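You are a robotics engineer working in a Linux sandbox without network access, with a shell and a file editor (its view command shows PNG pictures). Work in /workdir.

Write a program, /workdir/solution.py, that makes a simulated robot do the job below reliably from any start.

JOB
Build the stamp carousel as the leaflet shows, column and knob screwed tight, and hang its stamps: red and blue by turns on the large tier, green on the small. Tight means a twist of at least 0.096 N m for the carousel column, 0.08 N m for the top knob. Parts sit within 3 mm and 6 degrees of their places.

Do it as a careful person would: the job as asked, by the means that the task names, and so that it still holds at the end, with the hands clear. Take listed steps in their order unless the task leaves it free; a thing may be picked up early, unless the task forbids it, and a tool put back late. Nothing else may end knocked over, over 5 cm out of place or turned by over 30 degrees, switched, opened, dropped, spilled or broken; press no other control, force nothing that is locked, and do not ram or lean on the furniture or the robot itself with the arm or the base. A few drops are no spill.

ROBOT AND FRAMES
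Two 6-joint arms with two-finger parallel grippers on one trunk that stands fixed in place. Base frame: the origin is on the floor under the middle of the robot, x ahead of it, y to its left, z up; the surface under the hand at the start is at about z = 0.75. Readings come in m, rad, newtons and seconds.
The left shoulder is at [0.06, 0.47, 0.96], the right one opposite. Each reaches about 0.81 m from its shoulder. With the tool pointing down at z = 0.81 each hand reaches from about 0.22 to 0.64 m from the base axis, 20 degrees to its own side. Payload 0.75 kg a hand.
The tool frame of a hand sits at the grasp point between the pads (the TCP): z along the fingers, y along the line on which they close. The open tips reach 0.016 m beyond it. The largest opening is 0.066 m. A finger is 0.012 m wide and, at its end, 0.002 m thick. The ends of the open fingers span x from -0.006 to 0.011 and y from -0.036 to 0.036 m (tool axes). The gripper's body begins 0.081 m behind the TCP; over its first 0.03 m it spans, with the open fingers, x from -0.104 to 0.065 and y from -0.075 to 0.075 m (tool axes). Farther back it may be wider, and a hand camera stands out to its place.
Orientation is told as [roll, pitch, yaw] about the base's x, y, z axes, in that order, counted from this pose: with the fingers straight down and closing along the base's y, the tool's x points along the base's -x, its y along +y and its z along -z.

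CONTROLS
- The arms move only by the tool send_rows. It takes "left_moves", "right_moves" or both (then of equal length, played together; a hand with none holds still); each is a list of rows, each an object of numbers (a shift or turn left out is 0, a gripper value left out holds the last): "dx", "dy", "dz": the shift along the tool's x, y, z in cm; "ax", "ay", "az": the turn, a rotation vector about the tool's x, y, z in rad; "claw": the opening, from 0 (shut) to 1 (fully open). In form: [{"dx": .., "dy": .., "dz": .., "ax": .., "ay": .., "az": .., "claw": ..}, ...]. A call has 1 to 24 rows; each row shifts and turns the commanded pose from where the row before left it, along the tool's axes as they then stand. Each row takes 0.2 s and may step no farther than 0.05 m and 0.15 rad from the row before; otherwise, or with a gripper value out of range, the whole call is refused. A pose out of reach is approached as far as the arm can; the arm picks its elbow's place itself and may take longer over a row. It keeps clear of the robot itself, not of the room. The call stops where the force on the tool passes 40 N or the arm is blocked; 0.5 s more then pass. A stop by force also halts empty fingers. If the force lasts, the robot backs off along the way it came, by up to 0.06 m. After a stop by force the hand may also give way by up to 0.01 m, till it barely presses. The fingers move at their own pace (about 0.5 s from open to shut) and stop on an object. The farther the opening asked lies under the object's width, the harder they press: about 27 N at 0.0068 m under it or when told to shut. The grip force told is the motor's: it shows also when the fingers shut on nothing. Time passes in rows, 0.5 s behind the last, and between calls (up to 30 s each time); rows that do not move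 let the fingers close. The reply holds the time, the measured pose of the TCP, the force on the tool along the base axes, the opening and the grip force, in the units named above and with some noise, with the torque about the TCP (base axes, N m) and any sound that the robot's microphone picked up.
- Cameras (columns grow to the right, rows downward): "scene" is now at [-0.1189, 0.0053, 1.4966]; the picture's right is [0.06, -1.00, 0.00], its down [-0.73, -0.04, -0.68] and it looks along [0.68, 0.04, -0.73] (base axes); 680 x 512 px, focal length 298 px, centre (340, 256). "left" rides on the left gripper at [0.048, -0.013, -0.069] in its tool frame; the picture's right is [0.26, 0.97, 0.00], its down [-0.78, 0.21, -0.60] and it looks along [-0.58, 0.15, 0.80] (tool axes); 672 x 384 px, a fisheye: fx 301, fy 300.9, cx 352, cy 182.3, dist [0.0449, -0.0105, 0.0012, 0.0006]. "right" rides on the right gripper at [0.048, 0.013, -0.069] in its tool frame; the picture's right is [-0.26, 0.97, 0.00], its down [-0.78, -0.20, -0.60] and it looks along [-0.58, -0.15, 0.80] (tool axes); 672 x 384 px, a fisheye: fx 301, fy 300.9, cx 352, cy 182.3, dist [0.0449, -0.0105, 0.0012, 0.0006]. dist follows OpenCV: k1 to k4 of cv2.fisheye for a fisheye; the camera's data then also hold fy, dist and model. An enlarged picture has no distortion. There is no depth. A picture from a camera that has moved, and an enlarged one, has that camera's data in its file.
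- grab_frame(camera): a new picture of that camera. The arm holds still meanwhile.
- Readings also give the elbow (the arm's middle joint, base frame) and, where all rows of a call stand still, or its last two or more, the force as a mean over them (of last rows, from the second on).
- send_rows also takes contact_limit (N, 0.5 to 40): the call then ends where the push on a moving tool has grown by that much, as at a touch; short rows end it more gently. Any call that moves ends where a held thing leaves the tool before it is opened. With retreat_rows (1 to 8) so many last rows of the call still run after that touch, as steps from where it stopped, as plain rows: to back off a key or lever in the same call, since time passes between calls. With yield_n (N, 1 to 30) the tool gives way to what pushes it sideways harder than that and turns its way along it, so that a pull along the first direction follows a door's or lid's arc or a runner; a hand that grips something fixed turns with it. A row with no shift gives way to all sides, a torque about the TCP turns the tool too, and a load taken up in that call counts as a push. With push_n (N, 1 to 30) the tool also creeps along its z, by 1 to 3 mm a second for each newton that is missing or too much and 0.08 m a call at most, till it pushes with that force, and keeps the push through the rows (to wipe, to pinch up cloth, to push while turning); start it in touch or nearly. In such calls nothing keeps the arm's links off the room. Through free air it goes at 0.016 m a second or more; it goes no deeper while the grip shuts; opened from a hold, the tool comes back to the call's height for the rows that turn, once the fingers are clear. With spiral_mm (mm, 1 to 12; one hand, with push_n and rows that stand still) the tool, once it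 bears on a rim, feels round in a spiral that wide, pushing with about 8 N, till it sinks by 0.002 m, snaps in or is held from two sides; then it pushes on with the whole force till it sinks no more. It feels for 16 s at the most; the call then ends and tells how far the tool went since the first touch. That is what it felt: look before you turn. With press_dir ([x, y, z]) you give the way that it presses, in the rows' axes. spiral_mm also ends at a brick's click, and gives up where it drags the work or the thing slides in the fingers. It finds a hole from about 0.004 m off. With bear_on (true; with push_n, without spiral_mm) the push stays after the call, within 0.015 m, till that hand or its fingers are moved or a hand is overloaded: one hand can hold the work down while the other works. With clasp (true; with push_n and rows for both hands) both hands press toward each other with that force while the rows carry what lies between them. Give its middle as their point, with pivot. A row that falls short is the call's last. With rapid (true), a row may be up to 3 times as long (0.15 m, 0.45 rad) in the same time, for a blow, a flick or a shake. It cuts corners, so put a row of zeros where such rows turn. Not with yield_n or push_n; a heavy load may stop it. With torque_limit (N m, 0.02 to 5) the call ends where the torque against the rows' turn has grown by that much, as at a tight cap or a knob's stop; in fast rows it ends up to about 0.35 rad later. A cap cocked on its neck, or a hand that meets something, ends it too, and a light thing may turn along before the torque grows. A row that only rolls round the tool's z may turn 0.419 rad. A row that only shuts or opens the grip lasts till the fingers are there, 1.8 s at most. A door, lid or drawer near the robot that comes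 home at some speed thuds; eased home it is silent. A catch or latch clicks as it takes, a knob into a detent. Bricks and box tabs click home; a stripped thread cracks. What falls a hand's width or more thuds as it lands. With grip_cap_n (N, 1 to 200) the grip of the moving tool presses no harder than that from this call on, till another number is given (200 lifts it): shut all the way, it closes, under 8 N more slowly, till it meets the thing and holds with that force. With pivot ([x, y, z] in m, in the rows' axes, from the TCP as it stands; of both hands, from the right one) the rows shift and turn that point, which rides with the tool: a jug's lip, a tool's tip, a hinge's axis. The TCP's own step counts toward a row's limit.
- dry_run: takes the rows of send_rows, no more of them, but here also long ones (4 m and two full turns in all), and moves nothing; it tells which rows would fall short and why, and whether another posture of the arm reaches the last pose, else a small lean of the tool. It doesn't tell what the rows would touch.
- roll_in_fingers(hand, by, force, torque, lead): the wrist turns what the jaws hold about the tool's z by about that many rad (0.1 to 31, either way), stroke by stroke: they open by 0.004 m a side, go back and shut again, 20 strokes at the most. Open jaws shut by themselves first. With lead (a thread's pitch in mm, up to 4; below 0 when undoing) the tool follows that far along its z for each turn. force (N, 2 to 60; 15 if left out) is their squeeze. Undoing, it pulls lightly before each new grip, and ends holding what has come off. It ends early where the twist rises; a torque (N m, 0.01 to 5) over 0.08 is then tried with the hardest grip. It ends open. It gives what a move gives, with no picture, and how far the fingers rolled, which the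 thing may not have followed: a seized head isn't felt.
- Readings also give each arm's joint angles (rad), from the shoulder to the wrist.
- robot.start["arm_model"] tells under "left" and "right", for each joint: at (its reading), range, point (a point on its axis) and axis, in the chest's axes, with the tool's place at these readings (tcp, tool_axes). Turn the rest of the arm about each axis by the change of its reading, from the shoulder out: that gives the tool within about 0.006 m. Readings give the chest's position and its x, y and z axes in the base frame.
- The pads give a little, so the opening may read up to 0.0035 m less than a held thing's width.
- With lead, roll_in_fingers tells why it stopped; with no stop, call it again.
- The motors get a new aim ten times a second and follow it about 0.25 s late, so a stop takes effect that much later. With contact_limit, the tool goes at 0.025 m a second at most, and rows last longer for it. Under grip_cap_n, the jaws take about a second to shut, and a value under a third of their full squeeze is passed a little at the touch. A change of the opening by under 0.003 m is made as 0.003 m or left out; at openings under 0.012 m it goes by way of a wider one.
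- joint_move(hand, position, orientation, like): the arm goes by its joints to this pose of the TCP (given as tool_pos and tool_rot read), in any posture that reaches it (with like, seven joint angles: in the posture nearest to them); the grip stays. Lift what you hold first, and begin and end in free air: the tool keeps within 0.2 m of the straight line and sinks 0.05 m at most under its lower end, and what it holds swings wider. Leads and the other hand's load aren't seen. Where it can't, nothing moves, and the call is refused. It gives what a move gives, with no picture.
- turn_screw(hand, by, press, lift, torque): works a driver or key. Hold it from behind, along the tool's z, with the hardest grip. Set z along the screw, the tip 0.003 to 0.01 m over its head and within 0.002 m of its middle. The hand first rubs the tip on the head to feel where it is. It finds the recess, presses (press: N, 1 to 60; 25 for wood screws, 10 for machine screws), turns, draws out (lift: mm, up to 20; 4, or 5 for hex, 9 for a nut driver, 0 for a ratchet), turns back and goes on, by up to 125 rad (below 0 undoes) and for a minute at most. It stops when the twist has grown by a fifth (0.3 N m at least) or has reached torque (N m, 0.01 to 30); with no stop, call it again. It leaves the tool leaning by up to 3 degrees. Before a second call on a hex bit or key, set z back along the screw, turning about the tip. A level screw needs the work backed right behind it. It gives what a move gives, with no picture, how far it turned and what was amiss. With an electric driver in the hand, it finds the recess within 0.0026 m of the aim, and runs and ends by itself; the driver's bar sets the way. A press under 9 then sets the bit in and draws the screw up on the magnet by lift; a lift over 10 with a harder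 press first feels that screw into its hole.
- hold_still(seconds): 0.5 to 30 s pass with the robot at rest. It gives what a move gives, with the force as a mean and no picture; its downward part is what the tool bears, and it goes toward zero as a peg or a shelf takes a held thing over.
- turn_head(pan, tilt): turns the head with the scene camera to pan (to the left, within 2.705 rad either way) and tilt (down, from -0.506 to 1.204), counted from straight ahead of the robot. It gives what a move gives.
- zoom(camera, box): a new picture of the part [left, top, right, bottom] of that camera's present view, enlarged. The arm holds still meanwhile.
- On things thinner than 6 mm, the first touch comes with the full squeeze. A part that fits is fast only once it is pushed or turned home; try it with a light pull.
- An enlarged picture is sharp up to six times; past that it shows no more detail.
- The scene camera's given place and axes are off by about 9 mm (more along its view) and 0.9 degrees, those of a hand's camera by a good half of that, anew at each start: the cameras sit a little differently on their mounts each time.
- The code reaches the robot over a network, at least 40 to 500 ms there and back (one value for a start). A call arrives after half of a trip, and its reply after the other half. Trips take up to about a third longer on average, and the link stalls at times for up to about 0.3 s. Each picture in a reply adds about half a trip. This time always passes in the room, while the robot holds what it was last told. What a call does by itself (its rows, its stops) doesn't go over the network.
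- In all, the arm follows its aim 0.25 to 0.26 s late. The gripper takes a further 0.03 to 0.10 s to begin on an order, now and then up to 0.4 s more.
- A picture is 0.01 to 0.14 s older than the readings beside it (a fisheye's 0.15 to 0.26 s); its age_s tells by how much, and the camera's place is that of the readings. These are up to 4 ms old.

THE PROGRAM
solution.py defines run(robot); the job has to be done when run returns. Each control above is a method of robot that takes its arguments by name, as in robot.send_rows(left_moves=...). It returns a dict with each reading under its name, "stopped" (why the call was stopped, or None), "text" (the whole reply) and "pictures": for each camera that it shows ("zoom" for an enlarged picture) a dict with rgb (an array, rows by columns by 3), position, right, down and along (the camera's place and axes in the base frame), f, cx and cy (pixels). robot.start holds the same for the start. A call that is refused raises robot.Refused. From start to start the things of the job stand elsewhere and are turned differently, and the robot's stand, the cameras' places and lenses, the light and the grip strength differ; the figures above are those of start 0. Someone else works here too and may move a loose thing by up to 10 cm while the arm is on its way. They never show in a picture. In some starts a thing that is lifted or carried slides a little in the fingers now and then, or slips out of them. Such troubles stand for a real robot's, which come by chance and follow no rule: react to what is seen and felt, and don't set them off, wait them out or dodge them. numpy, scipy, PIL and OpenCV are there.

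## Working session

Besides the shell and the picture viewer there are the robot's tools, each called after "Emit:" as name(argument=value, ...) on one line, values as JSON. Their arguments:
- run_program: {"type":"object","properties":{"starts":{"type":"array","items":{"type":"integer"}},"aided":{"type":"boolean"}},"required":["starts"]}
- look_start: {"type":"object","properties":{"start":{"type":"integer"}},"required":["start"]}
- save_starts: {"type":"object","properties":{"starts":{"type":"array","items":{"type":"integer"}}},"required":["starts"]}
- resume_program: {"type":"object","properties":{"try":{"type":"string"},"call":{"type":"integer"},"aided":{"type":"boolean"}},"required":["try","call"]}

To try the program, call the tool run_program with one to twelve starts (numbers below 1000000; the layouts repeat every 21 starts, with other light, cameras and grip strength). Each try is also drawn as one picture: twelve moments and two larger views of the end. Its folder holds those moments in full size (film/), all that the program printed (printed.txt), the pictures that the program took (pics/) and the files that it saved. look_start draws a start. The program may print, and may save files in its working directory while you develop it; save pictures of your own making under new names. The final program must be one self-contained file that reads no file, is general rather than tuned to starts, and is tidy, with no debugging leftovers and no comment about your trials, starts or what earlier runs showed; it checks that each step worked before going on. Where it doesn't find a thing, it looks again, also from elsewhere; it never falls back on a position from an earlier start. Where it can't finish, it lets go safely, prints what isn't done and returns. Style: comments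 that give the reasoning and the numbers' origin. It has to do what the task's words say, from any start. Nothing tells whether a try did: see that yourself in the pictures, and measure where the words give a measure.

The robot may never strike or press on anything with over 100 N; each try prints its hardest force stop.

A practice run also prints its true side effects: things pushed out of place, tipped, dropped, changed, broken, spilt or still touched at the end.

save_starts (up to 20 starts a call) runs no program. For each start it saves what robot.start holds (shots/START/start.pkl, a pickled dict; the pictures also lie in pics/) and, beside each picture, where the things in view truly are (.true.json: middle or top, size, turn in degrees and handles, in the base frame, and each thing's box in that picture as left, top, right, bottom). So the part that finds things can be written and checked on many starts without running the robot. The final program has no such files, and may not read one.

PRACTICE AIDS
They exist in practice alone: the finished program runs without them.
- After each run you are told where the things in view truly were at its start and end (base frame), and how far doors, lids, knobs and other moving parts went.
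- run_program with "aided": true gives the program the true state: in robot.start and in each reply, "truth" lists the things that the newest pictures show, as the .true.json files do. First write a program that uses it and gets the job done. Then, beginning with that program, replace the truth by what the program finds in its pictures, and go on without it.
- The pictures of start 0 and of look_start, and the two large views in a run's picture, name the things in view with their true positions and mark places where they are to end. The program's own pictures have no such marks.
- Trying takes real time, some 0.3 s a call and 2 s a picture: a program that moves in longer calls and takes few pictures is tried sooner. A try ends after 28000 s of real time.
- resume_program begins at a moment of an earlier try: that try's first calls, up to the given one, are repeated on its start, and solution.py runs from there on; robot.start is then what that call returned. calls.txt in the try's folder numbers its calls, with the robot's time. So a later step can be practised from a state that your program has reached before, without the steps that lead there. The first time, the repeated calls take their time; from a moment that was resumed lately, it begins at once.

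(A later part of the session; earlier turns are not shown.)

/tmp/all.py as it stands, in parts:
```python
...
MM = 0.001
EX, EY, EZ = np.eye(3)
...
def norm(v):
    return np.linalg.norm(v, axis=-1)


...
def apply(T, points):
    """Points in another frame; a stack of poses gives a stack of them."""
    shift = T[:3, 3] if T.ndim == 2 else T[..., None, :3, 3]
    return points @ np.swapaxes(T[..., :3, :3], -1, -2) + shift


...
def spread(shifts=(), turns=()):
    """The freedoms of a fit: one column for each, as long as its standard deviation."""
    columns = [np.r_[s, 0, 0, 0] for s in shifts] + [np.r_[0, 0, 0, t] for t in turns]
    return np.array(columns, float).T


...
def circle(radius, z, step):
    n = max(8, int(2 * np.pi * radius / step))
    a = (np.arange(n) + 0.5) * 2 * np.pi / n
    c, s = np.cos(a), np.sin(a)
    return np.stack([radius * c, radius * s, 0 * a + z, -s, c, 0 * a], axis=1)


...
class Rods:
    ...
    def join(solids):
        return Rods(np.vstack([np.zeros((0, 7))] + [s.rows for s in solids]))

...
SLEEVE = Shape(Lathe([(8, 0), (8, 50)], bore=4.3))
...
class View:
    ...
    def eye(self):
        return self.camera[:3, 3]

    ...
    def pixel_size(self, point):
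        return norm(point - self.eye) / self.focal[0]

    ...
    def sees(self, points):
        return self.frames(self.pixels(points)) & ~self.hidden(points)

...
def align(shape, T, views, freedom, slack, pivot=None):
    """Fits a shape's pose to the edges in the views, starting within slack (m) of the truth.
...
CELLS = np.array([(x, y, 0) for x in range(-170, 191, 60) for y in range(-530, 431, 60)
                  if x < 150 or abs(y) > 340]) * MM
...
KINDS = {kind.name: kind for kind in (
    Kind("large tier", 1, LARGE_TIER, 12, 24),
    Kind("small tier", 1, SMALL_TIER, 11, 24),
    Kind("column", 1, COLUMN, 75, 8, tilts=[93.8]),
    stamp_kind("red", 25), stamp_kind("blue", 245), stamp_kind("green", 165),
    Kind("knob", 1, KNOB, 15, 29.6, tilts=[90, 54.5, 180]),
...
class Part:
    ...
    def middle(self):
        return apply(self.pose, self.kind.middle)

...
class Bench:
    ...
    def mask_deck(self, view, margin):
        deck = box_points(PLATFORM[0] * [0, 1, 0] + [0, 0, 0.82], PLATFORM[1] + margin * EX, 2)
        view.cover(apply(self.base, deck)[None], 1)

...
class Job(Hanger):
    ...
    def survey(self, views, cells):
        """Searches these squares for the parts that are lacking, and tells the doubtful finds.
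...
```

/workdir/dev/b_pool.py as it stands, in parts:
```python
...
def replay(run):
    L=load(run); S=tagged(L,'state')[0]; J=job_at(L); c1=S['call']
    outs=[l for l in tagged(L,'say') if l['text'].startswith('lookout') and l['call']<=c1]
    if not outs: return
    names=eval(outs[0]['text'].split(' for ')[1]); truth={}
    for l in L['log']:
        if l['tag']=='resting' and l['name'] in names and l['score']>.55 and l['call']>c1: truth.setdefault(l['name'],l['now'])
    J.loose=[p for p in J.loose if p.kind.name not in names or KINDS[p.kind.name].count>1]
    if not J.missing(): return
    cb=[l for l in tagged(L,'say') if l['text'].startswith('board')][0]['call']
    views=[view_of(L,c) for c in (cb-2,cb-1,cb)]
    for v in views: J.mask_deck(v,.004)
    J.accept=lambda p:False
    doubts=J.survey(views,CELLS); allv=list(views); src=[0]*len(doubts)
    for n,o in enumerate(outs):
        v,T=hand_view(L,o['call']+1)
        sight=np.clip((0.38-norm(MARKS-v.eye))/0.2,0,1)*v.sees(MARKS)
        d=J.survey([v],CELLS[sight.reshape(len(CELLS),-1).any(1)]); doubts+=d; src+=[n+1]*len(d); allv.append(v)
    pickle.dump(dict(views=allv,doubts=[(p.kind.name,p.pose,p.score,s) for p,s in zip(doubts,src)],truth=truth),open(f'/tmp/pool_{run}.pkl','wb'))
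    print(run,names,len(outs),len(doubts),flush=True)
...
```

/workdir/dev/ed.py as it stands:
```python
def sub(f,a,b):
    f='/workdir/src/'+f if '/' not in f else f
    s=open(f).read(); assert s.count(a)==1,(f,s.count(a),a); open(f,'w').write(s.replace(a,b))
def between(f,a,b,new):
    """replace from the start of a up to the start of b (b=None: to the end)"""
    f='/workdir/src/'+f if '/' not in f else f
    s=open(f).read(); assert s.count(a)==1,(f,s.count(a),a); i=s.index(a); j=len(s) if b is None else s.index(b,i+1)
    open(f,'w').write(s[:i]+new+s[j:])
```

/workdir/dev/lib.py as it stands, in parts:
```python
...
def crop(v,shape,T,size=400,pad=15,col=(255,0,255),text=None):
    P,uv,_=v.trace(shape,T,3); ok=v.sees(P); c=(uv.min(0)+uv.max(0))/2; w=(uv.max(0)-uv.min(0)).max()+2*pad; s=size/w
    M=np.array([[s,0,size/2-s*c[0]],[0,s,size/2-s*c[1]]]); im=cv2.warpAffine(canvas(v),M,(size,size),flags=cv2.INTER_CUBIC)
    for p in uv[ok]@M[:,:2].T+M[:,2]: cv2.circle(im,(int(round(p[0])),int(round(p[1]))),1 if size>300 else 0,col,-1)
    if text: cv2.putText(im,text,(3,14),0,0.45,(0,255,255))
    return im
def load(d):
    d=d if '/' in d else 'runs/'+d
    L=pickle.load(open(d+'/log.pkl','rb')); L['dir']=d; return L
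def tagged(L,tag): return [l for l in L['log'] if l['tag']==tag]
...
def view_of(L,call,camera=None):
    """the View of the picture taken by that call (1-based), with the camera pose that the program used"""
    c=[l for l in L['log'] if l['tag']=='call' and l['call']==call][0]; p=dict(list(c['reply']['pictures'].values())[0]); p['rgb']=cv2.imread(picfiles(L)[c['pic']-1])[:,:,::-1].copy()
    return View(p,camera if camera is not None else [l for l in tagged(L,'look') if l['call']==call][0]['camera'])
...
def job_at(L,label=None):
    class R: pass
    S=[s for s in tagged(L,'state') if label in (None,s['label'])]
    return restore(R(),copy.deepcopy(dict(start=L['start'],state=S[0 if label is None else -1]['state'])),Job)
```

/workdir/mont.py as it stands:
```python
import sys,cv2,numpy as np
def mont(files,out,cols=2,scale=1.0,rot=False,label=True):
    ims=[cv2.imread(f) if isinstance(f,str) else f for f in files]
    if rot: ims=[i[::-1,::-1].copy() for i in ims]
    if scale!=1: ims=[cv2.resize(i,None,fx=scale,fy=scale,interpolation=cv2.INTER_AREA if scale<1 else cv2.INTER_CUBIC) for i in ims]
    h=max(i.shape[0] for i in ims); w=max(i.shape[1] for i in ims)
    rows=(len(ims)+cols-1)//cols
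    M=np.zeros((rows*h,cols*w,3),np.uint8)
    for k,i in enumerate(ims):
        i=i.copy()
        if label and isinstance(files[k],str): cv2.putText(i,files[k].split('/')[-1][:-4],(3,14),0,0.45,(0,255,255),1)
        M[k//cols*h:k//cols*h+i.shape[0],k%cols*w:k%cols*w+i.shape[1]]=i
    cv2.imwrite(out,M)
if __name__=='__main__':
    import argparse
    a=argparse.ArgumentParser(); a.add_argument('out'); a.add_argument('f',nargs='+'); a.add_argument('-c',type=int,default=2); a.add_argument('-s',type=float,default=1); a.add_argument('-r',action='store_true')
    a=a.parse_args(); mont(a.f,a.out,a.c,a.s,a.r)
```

```bash
cd /workdir && sed -i "s/cb=\[l for l in tagged(L,'say') if l\['text'\].startswith('board')\]\[0\]\['call'\]/cb=[l for l in tagged(L,'say') if l['text'].startswith(('board','found'))][0]['call']/" dev/b_pool.py && (python3 dev/b_pool.py 019_start3 019_start2 019_start9 019_start6 019_start4 > /tmp/o1 2>&1 & python3 dev/b_pool.py 019_start12 019_start14 019_start16 019_start13 019_start0 019_start19 019_start10 > /tmp/o2 2>&1; wait); cat /tmp/o1 /tmp/o2; cat > /tmp/t.py <<'E'
exec(open('/workdir/dev/lib.py').read())
ims=[]
for f in sorted(glob.glob('/tmp/pool_*.pkl')):
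    D=pickle.load(open(f,'rb')); print(f[10:-4],{k:(apply(T,KINDS[k].middle)*1e3).round() for k,T in D['truth'].items()})
    for name,T,s,src in sorted(D['doubts'],key=lambda d:-d[2])[:5]:
        k=KINDS[name]; m=apply(T,k.middle); true=name in D['truth'] and norm(m-apply(D['truth'][name],k.middle))<.012
        per=[]
        for i,v in enumerate(D['views']):
            if not v.sees(m[None])[0] or i>2 and norm(v.eye-m)>.4: continue
            fit=align(k.shape,T,[v],spread([2*MM*EX,2*MM*EY],[.05*EZ]),3*MM)
            per.append(f"{max(i-2,0)}:{fit.score:.2f}/{fit.weakest:.2f}/{fit.seen:.1f}@{v.pixel_size(m)*1e3:.1f}")
        print('  ','TRUE' if true else '    ',name,(m*1e3).round(),f'{T[2,2]:.0f} {s:.2f} from {src} |',*per)
E
python3 /tmp/t.py
```

```text
019_start3 ['sleeve'] 8 20
019_start4 ['sleeve'] 12 20
019_start12 ['column'] 3 6
019_start19 ['column'] 9 13
019_start10 ['column', 'sleeve'] 8 55
019_start10 {'column': array([111., 313.,  74.]), 'sleeve': array([118., 274.,  25.])}
   TRUE sleeve [118. 274.  25.] 1 0.81 from 2 | 0:0.85/0.50/0.6@0.9 0:0.87/0.65/0.5@1.0 1:0.77/0.70/1.0@0.9 2:0.85/0.78/1.0@0.9 3:0.86/0.73/0.4@1.2 5:0.78/0.68/0.5@1.1 8:0.73/0.65/1.0@0.9
   TRUE sleeve [118. 274.  25.] 1 0.74 from 1 | 0:0.85/0.49/0.6@0.9 0:0.86/0.64/0.5@1.0 1:0.78/0.72/1.0@0.9 2:0.84/0.77/1.0@0.9 3:0.86/0.73/0.4@1.2 5:0.78/0.67/0.5@1.1 8:0.72/0.63/1.0@0.9
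   TRUE column [111. 313.  74.] 1 0.74 from 8 | 0:0.73/0.62/0.9@0.9 0:0.71/0.64/0.5@0.9 1:0.76/0.64/0.9@0.7 2:0.70/0.58/0.6@0.8 5:0.74/0.70/0.5@1.0 8:0.75/0.71/0.9@0.7
   TRUE sleeve [118. 274.  25.] 1 0.70 from 8 | 0:0.86/0.51/0.6@0.9 0:0.87/0.64/0.6@1.0 1:0.77/0.71/1.0@0.9 2:0.84/0.77/1.0@0.9 3:0.86/0.72/0.4@1.2 5:0.77/0.66/0.5@1.1 8:0.73/0.65/1.0@0.9
   TRUE sleeve [118. 273.  25.] 1 0.69 from 0 | 0:0.85/0.51/0.6@0.9 0:0.87/0.65/0.5@1.0 1:0.77/0.72/1.0@0.9 2:0.84/0.77/1.0@0.9 3:0.87/0.72/0.4@1.2 5:0.78/0.68/0.5@1.1 8:0.73/0.65/1.0@0.9
019_start12 {'column': array([110., 312.,  75.])}
   TRUE column [111. 313.  74.] 1 0.74 from 3 | 3:0.81/0.71/0.7@1.0
   TRUE column [111. 313.  74.] 1 0.67 from 0 | 3:0.77/0.65/0.7@1.0
        column [ 128. -102.   74.] 1 0.58 from 0 | 0:0.67/0.53/0.5@0.9 0:0.63/0.01/0.2@1.0
        column [138. 331.  74.] 1 0.51 from 0 | 3:0.29/0.25/0.4@1.1
        column [ 116. -102.   74.] 1 0.51 from 0 | 0:0.54/0.48/0.6@0.9 0:0.53/0.40/0.3@0.9
019_start19 {'column': array([111., 312.,  74.])}
   TRUE column [111. 312.  74.] 1 0.76 from 9 | 0:0.79/0.62/0.9@0.9 1:0.85/0.73/0.5@1.1 9:0.80/0.73/0.6@1.0
   TRUE column [111. 313.  74.] 1 0.67 from 1 | 0:0.78/0.62/0.9@0.9 1:0.84/0.72/0.4@1.1 9:0.80/0.72/0.6@1.0
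   TRUE column [110. 312.  74.] 1 0.64 from 0 | 0:0.79/0.57/0.9@0.9 1:0.85/0.74/0.5@1.1 9:0.80/0.70/0.6@1.0
   TRUE column [111. 313.  74.] 1 0.55 from 7 | 0:0.77/0.62/0.9@0.9 1:0.83/0.73/0.4@1.1 9:0.79/0.71/0.6@1.0
        column [159.  41.  74.] 1 0.46 from 0 | 0:0.51/0.44/0.6@0.8 4:0.50/0.46/0.4@1.2 8:0.32/0.29/0.8@0.9
019_start3 {'sleeve': array([114., 374.,  -4.])}
   TRUE sleeve [113. 374.  -4.] 0 0.69 from 8 | 0:0.73/0.62/0.7@1.0 1:0.91/0.82/1.0@0.7 2:0.66/0.57/0.8@1.1 8:0.71/0.65/0.8@0.9
   TRUE sleeve [113. 374.  -4.] 0 0.68 from 0 | 0:0.73/0.61/0.7@1.0 1:0.91/0.82/1.0@0.7 2:0.65/0.57/0.8@1.1 8:0.70/0.65/0.8@0.9
        sleeve [ 221. -387.   -4.] 0 0.54 from 7 | 0:0.62/0.53/1.0@1.0 5:0.62/0.56/1.0@1.1 7:0.70/0.65/1.0@0.9
        sleeve [158. 127.  25.] 1 0.50 from 4 | 0:0.41/0.28/0.8@0.9 0:0.46/0.34/0.8@0.9 1:0.39/0.24/0.7@1.1 4:0.53/0.48/0.8@0.8 8:0.24/0.16/0.7@0.9
        sleeve [ 217. -389.   -4.] 0 0.46 from 0 | 0:0.65/0.58/1.0@1.0 5:0.61/0.56/1.0@1.1 7:0.66/0.60/1.0@0.9
019_start4 {'sleeve': array([145., 396.,  13.])}
   TRUE sleeve [145. 396.  13.] 1 0.63 from 4 | 0:0.63/0.55/1.0@1.1 1:0.62/0.56/1.0@0.9 4:0.65/0.61/1.0@0.9 8:0.53/0.45/1.0@0.7 12:0.54/0.48/1.0@0.8
   TRUE sleeve [146. 397.  13.] 1 0.59 from 0 | 0:0.63/0.55/1.0@1.1 1:0.62/0.54/1.0@0.9 4:0.64/0.59/1.0@0.9 8:0.53/0.45/1.0@0.7 12:0.53/0.47/1.0@0.8
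   TRUE sleeve [145. 397.  13.] 1 0.59 from 1 | 0:0.63/0.55/1.0@1.1 1:0.62/0.53/1.0@0.9 4:0.64/0.60/1.0@0.9 8:0.53/0.45/1.0@0.7 12:0.53/0.47/1.0@0.8
   TRUE sleeve [144. 396.  13.] 1 0.50 from 12 | 0:0.63/0.54/1.0@1.0 1:0.58/0.54/1.0@0.9 4:0.64/0.60/1.0@0.9 8:0.54/0.45/1.0@0.7 12:0.53/0.47/1.0@0.8
   TRUE sleeve [146. 397.  13.] 1 0.49 from 8 | 0:0.63/0.55/1.0@1.1 1:0.62/0.55/1.0@0.9 4:0.64/0.59/1.0@0.9 8:0.53/0.44/1.0@0.7 12:0.54/0.47/1.0@0.8
020_start18 {'column': array([110., 311.,  74.])}
   TRUE column [111. 312.  74.] 1 0.73 from 9 | 0:0.79/0.53/0.9@0.9 9:0.81/0.67/0.5@1.0
   TRUE column [111. 312.  74.] 1 0.65 from 0 | 0:0.79/0.53/0.9@0.9 9:0.80/0.67/0.5@1.0
   TRUE column [110. 314.  74.] 1 0.60 from 1 | 0:0.78/0.54/0.9@0.9 9:0.81/0.68/0.5@1.0
        column [ 78. 267.  10.] -0 0.42 from 0 | 0:0.43/0.41/0.8@0.9 1:0.37/0.33/0.7@1.1 8:0.33/0.23/0.7@1.2 9:0.34/0.31/0.7@1.1
        column [ 200. -429.   -2.] -0 0.34 from 0 | 0:0.51/0.49/1.0@0.9
020_start22 {'sleeve': array([117., 368.,  13.])}
   TRUE sleeve [116. 368.  13.] 1 0.69 from 2 | 0:0.67/0.61/1.0@0.9 1:0.65/0.56/1.0@0.7 2:0.71/0.67/1.0@1.1
   TRUE sleeve [117. 368.  13.] 1 0.64 from 0 | 0:0.67/0.61/1.0@0.9 1:0.64/0.56/1.0@0.7 2:0.71/0.66/1.0@1.1
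   TRUE sleeve [117. 368.  13.] 1 0.60 from 1 | 0:0.67/0.62/1.0@0.9 1:0.64/0.56/1.0@0.7 2:0.70/0.65/1.0@1.1
        sleeve [153.   8.  25.] 1 0.45 from 0 | 0:0.49/0.42/0.8@0.9
        sleeve [-202. -264.   -4.] 0 0.33 from 0 |
020_start24 {'sleeve': array([113., 374.,  -4.])}
   TRUE sleeve [113. 374.  -4.] 0 0.83 from 7 | 0:0.58/0.50/0.8@1.0 1:0.62/0.51/0.8@1.1 3:0.58/0.41/0.4@1.1 7:0.87/0.79/1.0@0.7
   TRUE sleeve [113. 374.  -4.] 0 0.52 from 0 | 0:0.57/0.48/0.7@1.0 1:0.59/0.46/0.7@1.1 3:0.48/0.34/0.4@1.1 7:0.86/0.78/1.0@0.7
        sleeve [ 217. -388.   -4.] 0 0.42 from 6 | 0:0.64/0.54/1.0@1.1 5:0.46/0.38/1.0@1.3 6:0.59/0.54/1.0@0.9
        sleeve [150.  19.  25.] 1 0.42 from 4 |
        sleeve [148. 151.  25.] 1 0.41 from 0 |
020_start30 {'sleeve': array([149., 385.,  13.])}
   TRUE sleeve [149. 384.  13.] 1 0.61 from 1 | 0:0.62/0.49/1.0@0.9 1:0.66/0.56/1.0@0.9 2:0.63/0.56/1.0@0.7 7:0.62/0.51/1.0@0.8
   TRUE sleeve [149. 385.  13.] 1 0.59 from 2 | 0:0.62/0.49/1.0@0.9 1:0.66/0.56/1.0@0.9 2:0.63/0.56/1.0@0.7 7:0.62/0.51/1.0@0.8
   TRUE sleeve [149. 386.  13.] 1 0.56 from 0 | 0:0.63/0.50/1.0@0.9 1:0.65/0.56/1.0@1.0 2:0.62/0.55/1.0@0.7 7:0.61/0.50/1.0@0.8
   TRUE sleeve [148. 385.  13.] 1 0.56 from 7 | 0:0.62/0.49/1.0@0.9 1:0.66/0.56/1.0@0.9 2:0.63/0.56/1.0@0.7 7:0.62/0.51/1.0@0.8
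        sleeve [ 197. -533.   -4.] 0 0.45 from 9 | 0:0.49/0.43/1.0@0.9 5:0.52/0.47/1.0@1.1 9:0.61/0.55/1.0@0.9 11:0.48/0.33/0.8@1.0
020_start33 {'sleeve': array([163., 354.,  13.])}
        sleeve [158.  32.  25.] 1 0.50 from 12 | 0:0.40/0.35/0.8@0.9 7:0.35/0.27/0.8@0.8 12:0.54/0.45/0.8@1.3
        sleeve [ 219. -389.   -4.] 0 0.49 from 4 | 0:0.55/0.41/1.0@1.0 4:0.65/0.58/0.9@1.1 11:0.51/0.36/1.0@1.0
   TRUE sleeve [163. 353.  13.] 1 0.49 from 9 | 9:0.65/0.47/0.5@0.8
        sleeve [ 159. -118.   13.] 1 0.46 from 12 |
        sleeve [155. 346.  25.] 1 0.46 from 9 | 9:0.62/0.47/0.5@0.7
020_start35 {'sleeve': array([148., 357.,  13.])}
   TRUE sleeve [147. 358.  13.] 1 0.70 from 1 | 0:0.70/0.57/0.8@1.0 0:0.77/0.61/0.3@1.0 1:0.72/0.66/1.0@0.7
        sleeve [134. 348.  25.] 1 0.66 from 0 | 0:0.72/0.58/0.7@1.0 0:0.77/0.54/0.2@1.0 1:0.36/0.25/0.8@0.7
   TRUE sleeve [147. 358.  13.] 1 0.64 from 0 | 0:0.70/0.57/0.8@1.0 0:0.79/0.59/0.2@1.0 1:0.73/0.67/1.0@0.7
        sleeve [170. 373.  -4.] 0 0.56 from 0 | 0:0.65/0.52/0.6@1.0 0:0.64/0.31/0.3@1.1 1:0.19/0.16/0.9@0.8
        sleeve [ 224. -390.   -4.] 0 0.52 from 0 | 0:0.73/0.64/1.0@1.1
```

```bash
cd /workdir && cat > /tmp/t.py <<'E'
exec(open('/workdir/dev/lib.py').read())
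ims=[]
def add(run,i,T,k=SLEEVE):
    D=pickle.load(open(f'/tmp/pool_{run}.pkl','rb')); v=D['views'][i]
    if isinstance(T,tuple): T=min((d[1] for d in D['doubts']),key=lambda X:norm(apply(X,25*MM*EZ)*1e3-T))
    else: T=D['truth']['sleeve']
    f=align(k,T,[v],spread([2*MM*EX,2*MM*EY],[.05*EZ]),3*MM)
    ims.append(crop(v,k,f.pose,280,25,text=f'{run} {i} {f.score:.2f}')); 
    c=v.covered.copy(); v.covered[:]=1; ims.append(crop(v,k,f.pose,280,25)); v.covered=c
add('020_start30',0,None); add('020_start30',4,None); add('019_start4',0,None); add('019_start4',10,None); add('020_start33',0,None); add('020_start33',11,None)
add('020_start33',2,(219,-389,-4)); add('020_start33',6,(219,-389,-4)); add('020_start35',0,None)
mont(ims,'/tmp/a.png',6,1)
E
python3 /tmp/t.py
```

```text
(no output)
```

View /tmp/a.png

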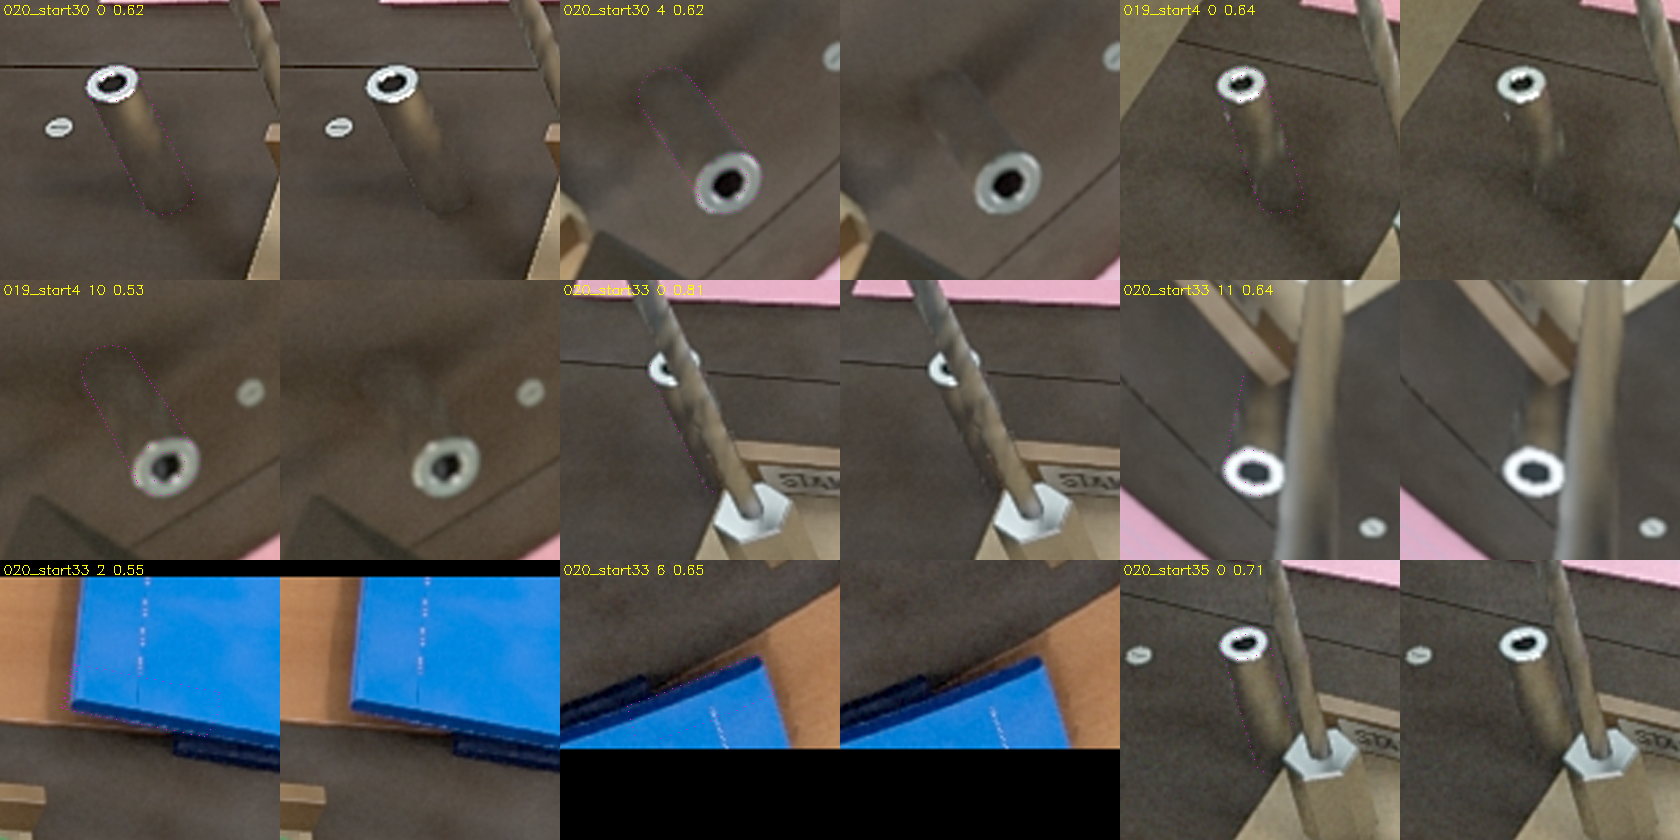

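```bash
cd /workdir && sed -n 1,38p src/p2_shapes.py; cat dev/b_survey.py; ls dev runs | tr '\n' ' ' | cut -c1-1500
```

```text
# --------------------------------------------------------------------------------------
# Shapes. Each tells the edges that an eye in its frame sees, as points with directions.
# All sizes are in mm and were measured in enlarged pictures of the kit and the hands.
# --------------------------------------------------------------------------------------
class Lathe:
    """A turned piece, from its profile of (radius, height), foot first."""

    def __init__(self, profile, bore=0.0, smooth=()):
        self.profile = np.array(profile, float) * MM
        self.bore = bore * MM                   # the radius of a hole that goes through
        self.smooth = smooth                    # corners that show only as an outline
        slabs = np.array([(0, 0, z0, 0, 0, z1, min(r0, r1), max(r0, r1)) for (r0, z0), (r1, z1)
                          in zip(self.profile, self.profile[1:]) if z1 > z0])
        self.core = Rods(slabs[:, :7])
        self.solid = Rods(np.delete(slabs, 6, axis=1))

    def outline(self, eye, step):
        foot, top = self.profile[[0, -1], 1]
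        corners = np.vstack([[0, foot], self.profile, [0, top]])
        normals = unit(np.diff(corners, axis=0)[:, ::-1] * [1, -1])
        out, side = np.hypot(eye[0], eye[1]) + 1e-9, bearing(eye)
        edges = []
        for i, (r, z) in enumerate(self.profile):
            rim = circle(r, z, step)
            ahead = rim[:, :2] @ eye[:2] / r - r
            lower, upper = (n[0] * ahead + n[1] * (eye[2] - z) > 0 for n in normals[i:i + 2])
            edges.append(rim[lower ^ upper if i in self.smooth else lower | upper])
        for (r0, z0), (r1, z1), (nr, nz) in zip(self.profile, self.profile[1:], normals[1:]):
            cos = (r0 + nz * (z0 - eye[2]) / nr) / out if nr > 0.05 else 2
            if abs(cos) < 1 and np.hypot(r1 - r0, z1 - z0) > step / 2:
                for way in (heading(side + np.arccos(cos)), heading(side - np.arccos(cos))):
                    edges.append(line(r0 * way + z0 * EZ, r1 * way + z1 * EZ, step))
        if self.bore and not foot < eye[2] < top:
            edges.append(circle(self.bore, top if eye[2] > top else foot, step))
        return np.vstack(edges)

"""benchmark: true vs false finds in the stored scene surveys"""
exec(open('/workdir/dev/lib.py').read())
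TN={'brass bush':'bush','spacer sleeve':'sleeve'}
class R: pass
def setup(n):
    r=R(); r.start=pickle.load(open(f'shots/{n}/start.pkl','rb')); b=Job(r); b.base=pickle.load(open(f'dev/lay{n}.pkl','rb'))['base']
    for a in b.arms: a.model.base=b.base
    L=load_run(f'runs/005_start{n}'); V=[View(p,b.base@told_camera(p)) for p in L['pics'][1:]]
    for v in V: b.mask_deck(v,.004)
    tr={}
    for p in L['pics']:
        for t in p['truth']: tr[tuple(t['centre'])]=t
    lt=[t for t in tr.values() if t['name']=='large tier'][0]; O=np.array([lt['centre'][0]+.029,lt['centre'][1]-.25,.762])
    T=[(TN.get(t['name'],t['name'].replace(' round','')),np.array(t['centre'])-O,t['tilt']) for t in tr.values()]+[('column',np.array([.1115,.313,.075]),0),[('knob',T[:3,3]+.011*EZ,0) for k,T,_ in pickle.load(open(f'dev/lay{n}.pkl','rb'))['parts'] if k=='knob'][0]]
    return b,V,T
if __name__=='__main__':
  for n in map(int,sys.argv[1:]):
    b,V,T=setup(n); t0=time.time(); rec=[]
    _search=search
    def search(kind,rests,views,cells,count):
        F=_search(kind,rests,views,cells,count)
        for f in F:
            ri=int(np.argmin([abs(r[2,2]-f.pose[2,2]) for r in kind.rests])); rest=kind.rests[ri]
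            c=apply(f.pose,kind.middle); d=min([norm(c-x[1]) for x in T if x[0]==kind.name and (x[2]>45)==(abs(rest[2,2])<.9)]+[9])
            rec.append(dict(n=n,stage=stage,name=kind.name,rest=ri,c=c,d=d,score=f.score,weakest=f.weakest,seen=f.seen,pose=f.pose))
        return F
    stage=0; b.survey(V,CELLS); t1=time.time()
    stage=1
    for k in KINDS.values():
        if k.shape.radius<.02 and k.hue is None:
            search(k,k.rests,V,CELLS,14)
    search=_search
    pickle.dump(rec,open(f'/tmp/rec{n}.pkl','wb')); print(n,len(b.loose),f'{t1-t0:.0f}s {time.time()-t1:.0f}s',flush=True)
dev: b_held.py b_pool.py b_stock.py b_survey.py common.py dry.py ds.py ed.py fake.py kin0.py lay0.pkl lay12.pkl lay14.pkl lay16.pkl lay19.pkl lay2.pkl lay3.pkl lay5.pkl lay7.pkl lay9.pkl lib.py m_board.py m_board2.py m_board3.py m_finger.py m_kin.py m_kin2.py m_parts.py m_parts2.py m_stamp.py m_tier.py m_tier2.py m_tier3.py mk_layouts.py plan_all.py plan_drop.py plan_from.py plan_roll.py r.py stop.py t_survey.py top.py v0.py x1.py x2.py x3.py x4.py x5.py x6.py x7.py x8.py x9.py x_base.py  runs: 002_start1 003_start0 004_start0 005_start0 005_start12 005_start14 005_start16 005_start19 005_start2 005_start3 005_start5 005_start7 005_start9 006_start0 006_start13 007_start0 007_start1 008_start0 008_start1 009_start13 009_start2 009_start7 010_start0 010_start1 011_start1 012_start1 013_start1 014_start1 015_start1 015_start5 015_start7 016_start1 016_start5 016_start7 017_start1 018_start0 018_start12 018_start2 018_start3 018_start5 018_start7 019_start0 019_start10 019_start12 019_start13 019_start14 019_start16 019_start19 019_start2 019_start3 019_start4 019_start6 019_start9 020_start11 020_start15 020_start17 020_start18 020_start22 020_start24 020_start25 020_start27 020_start30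 020_start33 020_start35 020_start8 
```

```bash
cd /workdir && cat > /tmp/e.py <<'E'
exec(open('/workdir/dev/ed.py').read())
sub('p2_shapes.py','bore=0.0, smooth=()):','bore=0.0, smooth=(), rims=1.0):')
sub('p2_shapes.py','''show only as an outline
''','''show only as an outline
        self.rims = rims                        # how much more its rims count than its sides
''')
sub('p2_shapes.py','rim = circle(r, z, step)','rim = circle(r, z, step / self.rims)')
sub('p2_shapes.py','top if eye[2] > top else foot, step))','top if eye[2] > top else foot, step / self.rims))')
E
python3 /tmp/e.py; cat > dev/b_sleeve.py <<'E'
exec(open('/workdir/dev/lib.py').read())
K=KINDS['sleeve']
for run in sys.argv[1:]:
    L=load(run); J=job_at(L)
    tr=[l['now'] for l in L['log'] if l['tag']=='resting' and l['name']=='sleeve' and l['score']>.5]
    if not tr: continue
    m=apply(tr[0],K.middle); J.loose=[p for p in J.loose if p.kind is not K]; J.missing=lambda:[K]; J.accept=lambda p:False
    cb=[l for l in tagged(L,'say') if l['text'].startswith(('board','found'))][0]['call']
    out=[]
    for rims in (1,2,3.5):
        SLEEVE.pieces[0].rims=rims
        views=[view_of(L,c) for c in (cb-2,cb-1,cb)]
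        for v in views: J.mask_deck(v,.004)
        D=J.survey(views,CELLS); t=[p for p in D if norm(p.middle-m)<.01]; f=[p for p in D if norm(p.middle-m)>.03]; n=[p for p in D if .01<norm(p.middle-m)<.03]
        b=max(f,key=score,default=None)
        out.append(f"T{max([p.score for p in t],default=0):.2f} near{max([p.score for p in n],default=0):.2f} F{b.score if b else 0:.2f}"+(str((b.middle[:2]*1e3).round().astype(int)) if b else ''))
    print(run,(m*1e3).round(),' | '.join(out),flush=True)
E
(python3 dev/b_sleeve.py $(cd runs; ls -d 019*) > /tmp/o1 2>&1 & python3 dev/b_sleeve.py $(cd runs; ls -d 020*) > /tmp/o2 2>&1; wait); cat /tmp/o1 /tmp/o2
```

```text
019_start0 [109. 250.  25.] T0.80 near0.00 F0.42[ 217 -389] | T0.82 near0.00 F0.45[128 281] | T0.86 near0.45 F0.43[ 178 -360]
019_start10 [118. 274.  25.] T0.69 near0.41 F0.46[ 217 -389] | T0.72 near0.42 F0.53[ 223 -390] | T0.64 near0.46 F0.48[ 217 -389]
019_start12 [164. 353.  13.] T0.52 near0.53 F0.00 | T0.58 near0.00 F0.54[ 65 133] | T0.55 near0.00 F0.43[ 148 -106]
019_start13 [ 64. 398.  13.] T0.88 near0.61 F0.46[-14 185] | T0.89 near0.57 F0.51[121 441] | T0.89 near0.55 F0.58[121 441]
019_start14 [168. 391.  -4.] T0.00 near0.00 F0.79[135 349] | T0.00 near0.63 F0.82[147 358] | T0.00 near0.60 F0.86[147 358]
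019_start16 [138. 408.  13.] T0.85 near0.00 F0.44[ 217 -389] | T0.87 near0.00 F0.44[ 217 -389] | T0.88 near0.00 F0.46[ 217 -389]
019_start19 [139. 378.  13.] T0.85 near0.00 F0.43[-62 302] | T0.87 near0.00 F0.45[122 341] | T0.89 near0.00 F0.58[-127  444]
019_start2 [107. 388.  13.] T0.88 near0.00 F0.49[ 218 -389] | T0.90 near0.52 F0.53[170 439] | T0.91 near0.00 F0.60[170 439]
019_start3 [114. 374.  -4.] T0.68 near0.00 F0.46[ 217 -389] | T0.78 near0.00 F0.47[ 217 -389] | T0.74 near0.00 F0.54[153  41]
019_start4 [145. 396.  13.] T0.59 near0.00 F0.42[ -87 -220] | T0.64 near0.00 F0.48[153  35] | T0.68 near0.00 F0.51[153  36]
019_start6 [138. 367.  13.] T0.70 near0.49 F0.34[ 217 -390] | T0.75 near0.47 F0.43[159 138] | T0.78 near0.00 F0.45[154  17]
019_start9 [150. 385.  13.] T0.76 near0.00 F0.38[-190 -270] | T0.78 near0.45 F0.34[214 424] | T0.80 near0.45 F0.42[214 424]
020_start11 [112. 377.  13.] T0.84 near0.61 F0.41[ 217 -390] | T0.85 near0.47 F0.53[171 425] | T0.87 near0.46 F0.60[171 425]
020_start15 [150. 357.  13.] T0.86 near0.83 F0.38[ 218 -391] | T0.88 near0.61 F0.44[ 214 -390] | T0.90 near0.00 F0.45[160  69]
020_start17 [131. 262.  25.] T0.88 near0.44 F0.52[ 225 -390] | T0.90 near0.45 F0.56[149 154] | T0.91 near0.50 F0.59[149 159]
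020_start18 [135. 254.  25.] T0.85 near0.00 F0.60[129 290] | T0.85 near0.00 F0.64[129 310] | T0.85 near0.00 F0.65[130 290]
020_start22 [117. 368.  13.] T0.64 near0.00 F0.45[153   8] | T0.68 near0.00 F0.46[145 144] | T0.70 near0.00 F0.56[179 407]
020_start24 [113. 374.  -4.] T0.52 near0.00 F0.41[148 151] | T0.58 near0.00 F0.49[159 156] | T0.58 near0.00 F0.52[159 156]
020_start25 [145. 396.  13.] T0.83 near0.00 F0.45[112 272] | T0.84 near0.00 F0.44[ 217 -389] | T0.86 near0.00 F0.52[ 65 132]
020_start27 [139. 366.  13.] T0.81 near0.51 F0.45[151 131] | T0.85 near0.00 F0.46[148 150] | T0.86 near0.00 F0.46[154  17]
020_start30 [149. 385.  13.] T0.56 near0.00 F0.29[ 198 -498] | T0.64 near0.00 F0.43[-18  38] | T0.69 near0.00 F0.49[-10  40]
020_start33 [163. 354.  13.] T0.00 near0.00 F0.41[155 -89] | T0.00 near0.00 F0.32[ 217 -389] | T0.00 near0.00 F0.41[ 181 -357]
020_start35 [148. 357.  13.] T0.64 near0.66 F0.56[170 373] | T0.70 near0.71 F0.60[170 373] | T0.75 near0.75 F0.60[170 373]
020_start8 [138. 247.  25.] T0.87 near0.48 F0.57[127 280] | T0.87 near0.00 F0.57[127 280] | T0.88 near0.00 F0.55[133 283]
```

```bash
cd /workdir && python3 dev/r.py 019_start14 | grep -i "sleeve\|TROUBLE\|missed" | cut -c1-190; python3 dev/r.py 020_start18 0 75 | grep -v "found .* stamp" | cut -c1-150
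```

```text
c9 t5 found sleeve [135. 349.  25.] 0.79 
c89 t233 TROUBLE Trouble("the carousel isn't as it was")['step', 'build', 'catch_thread', 'line_up', 'sight_stand']
c101 t254 gone sleeve [135. 349.  25.] 0.32
c101 t254 found sleeve [168. 391.  -4.] 0.75 lying
c263 t642 plan sleeve left 4.2 lean -60
c266 t652 resting sleeve 0.66 1.00 grip [174.5 399.3  -4.2] d [-0.5 -0.1 -0.1] rot [-0.  -0.  -0.2]
c274 t666 gripped sleeve gap 13.6 miss [-2.9 -3.  -6.2]
c276 t668 held sleeve 0.54 0.66 grip [ 8.7  0.  15.5] d [-0.3  0.  -0.2] rot [-0.1 -0.8 -0.1]
c278 t677 held sleeve SLID 0.83 0.70 grip [ 7.9  0.4 19.1] d [-0.8  0.3  3.6] rot [ 0.9 -1.6  1.7]
c280 t680 held sleeve 0.77 0.70 grip [ 8.   0.4 19. ] d [ 0.1  0.  -0.1] rot [-0.   0.7 -0. ]
c301 t724 resting sleeve 0.79 0.69 grip [  3.1  14.  124. ] d [-0.2 -0.2 -1. ] rot [0. 0. 0.]
c577 t1311 TROUBLE Trouble('the left arm was stopped on its way')['step', 'build', 'turn_down', 'sweep', 'follow']
c633 t1452 TROUBLE Trouble('the left arm was stopped on its way')['step', 'hang', 'relocate', 'set_down', 'move', 'follow']
c9 t6 board 0.92 at [ 0. -0.  0.]
c9 t6 found large tier [-29. 250.  10.] 0.88 
c9 t6 found small tier [ 81. 138.   8.] 0.86 
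c9 t6 found knob [ 107. -100.   11.] 0.85 
c9 t6 found bush [-40. 115.   5.] 0.93 
c9 t6 found bush [-93. 118.   5.] 0.92 
c9 t6 found sleeve [134. 255.  25.] 0.85 
c10 t6 stack 0.75 1.00 [-0.1  0.   0. ]
c10 t6 resting column 0.10 1.00 grip [  0.    0.1 103.4] d [ 0.   0.1 -1.1] rot [  0.    0.  -11.7]
c51 t154 lookout left [-100.  180.  200.] for ['column']
c53 t169 lookout left [-180.  -90.  200.] for ['column']
c55 t182 lookout left [-180.  270.  200.] for ['column']
c58 t199 lookout right [-180. -360.  200.] for ['column']
c60 t210 lookout right [-100. -180.  200.] for ['column']
c62 t224 lookout right [-100. -450.  200.] for ['column']
c64 t236 lookout right [  60. -180.  200.] for ['column']
c68 t256 lookout left [-100.   90.  200.] for ['column']
c70 t269 lookout left [-100.  360.  200.] for ['column']
c71 t269 found column [111. 312.  74.] 0.73 
c71 t269 STATE stock71
c71 t269 relocating knob to [ 85. 210.  11.] tilt 1.0 with left lean 0.35 at 15 cost 1.8 later 1.9
c73 t305 resting knob 0.65 1.00 grip [ 107.2 -100.5   14.9] d [-0.2 -0.3 -0.1] rot [0. 0. 0.]
```

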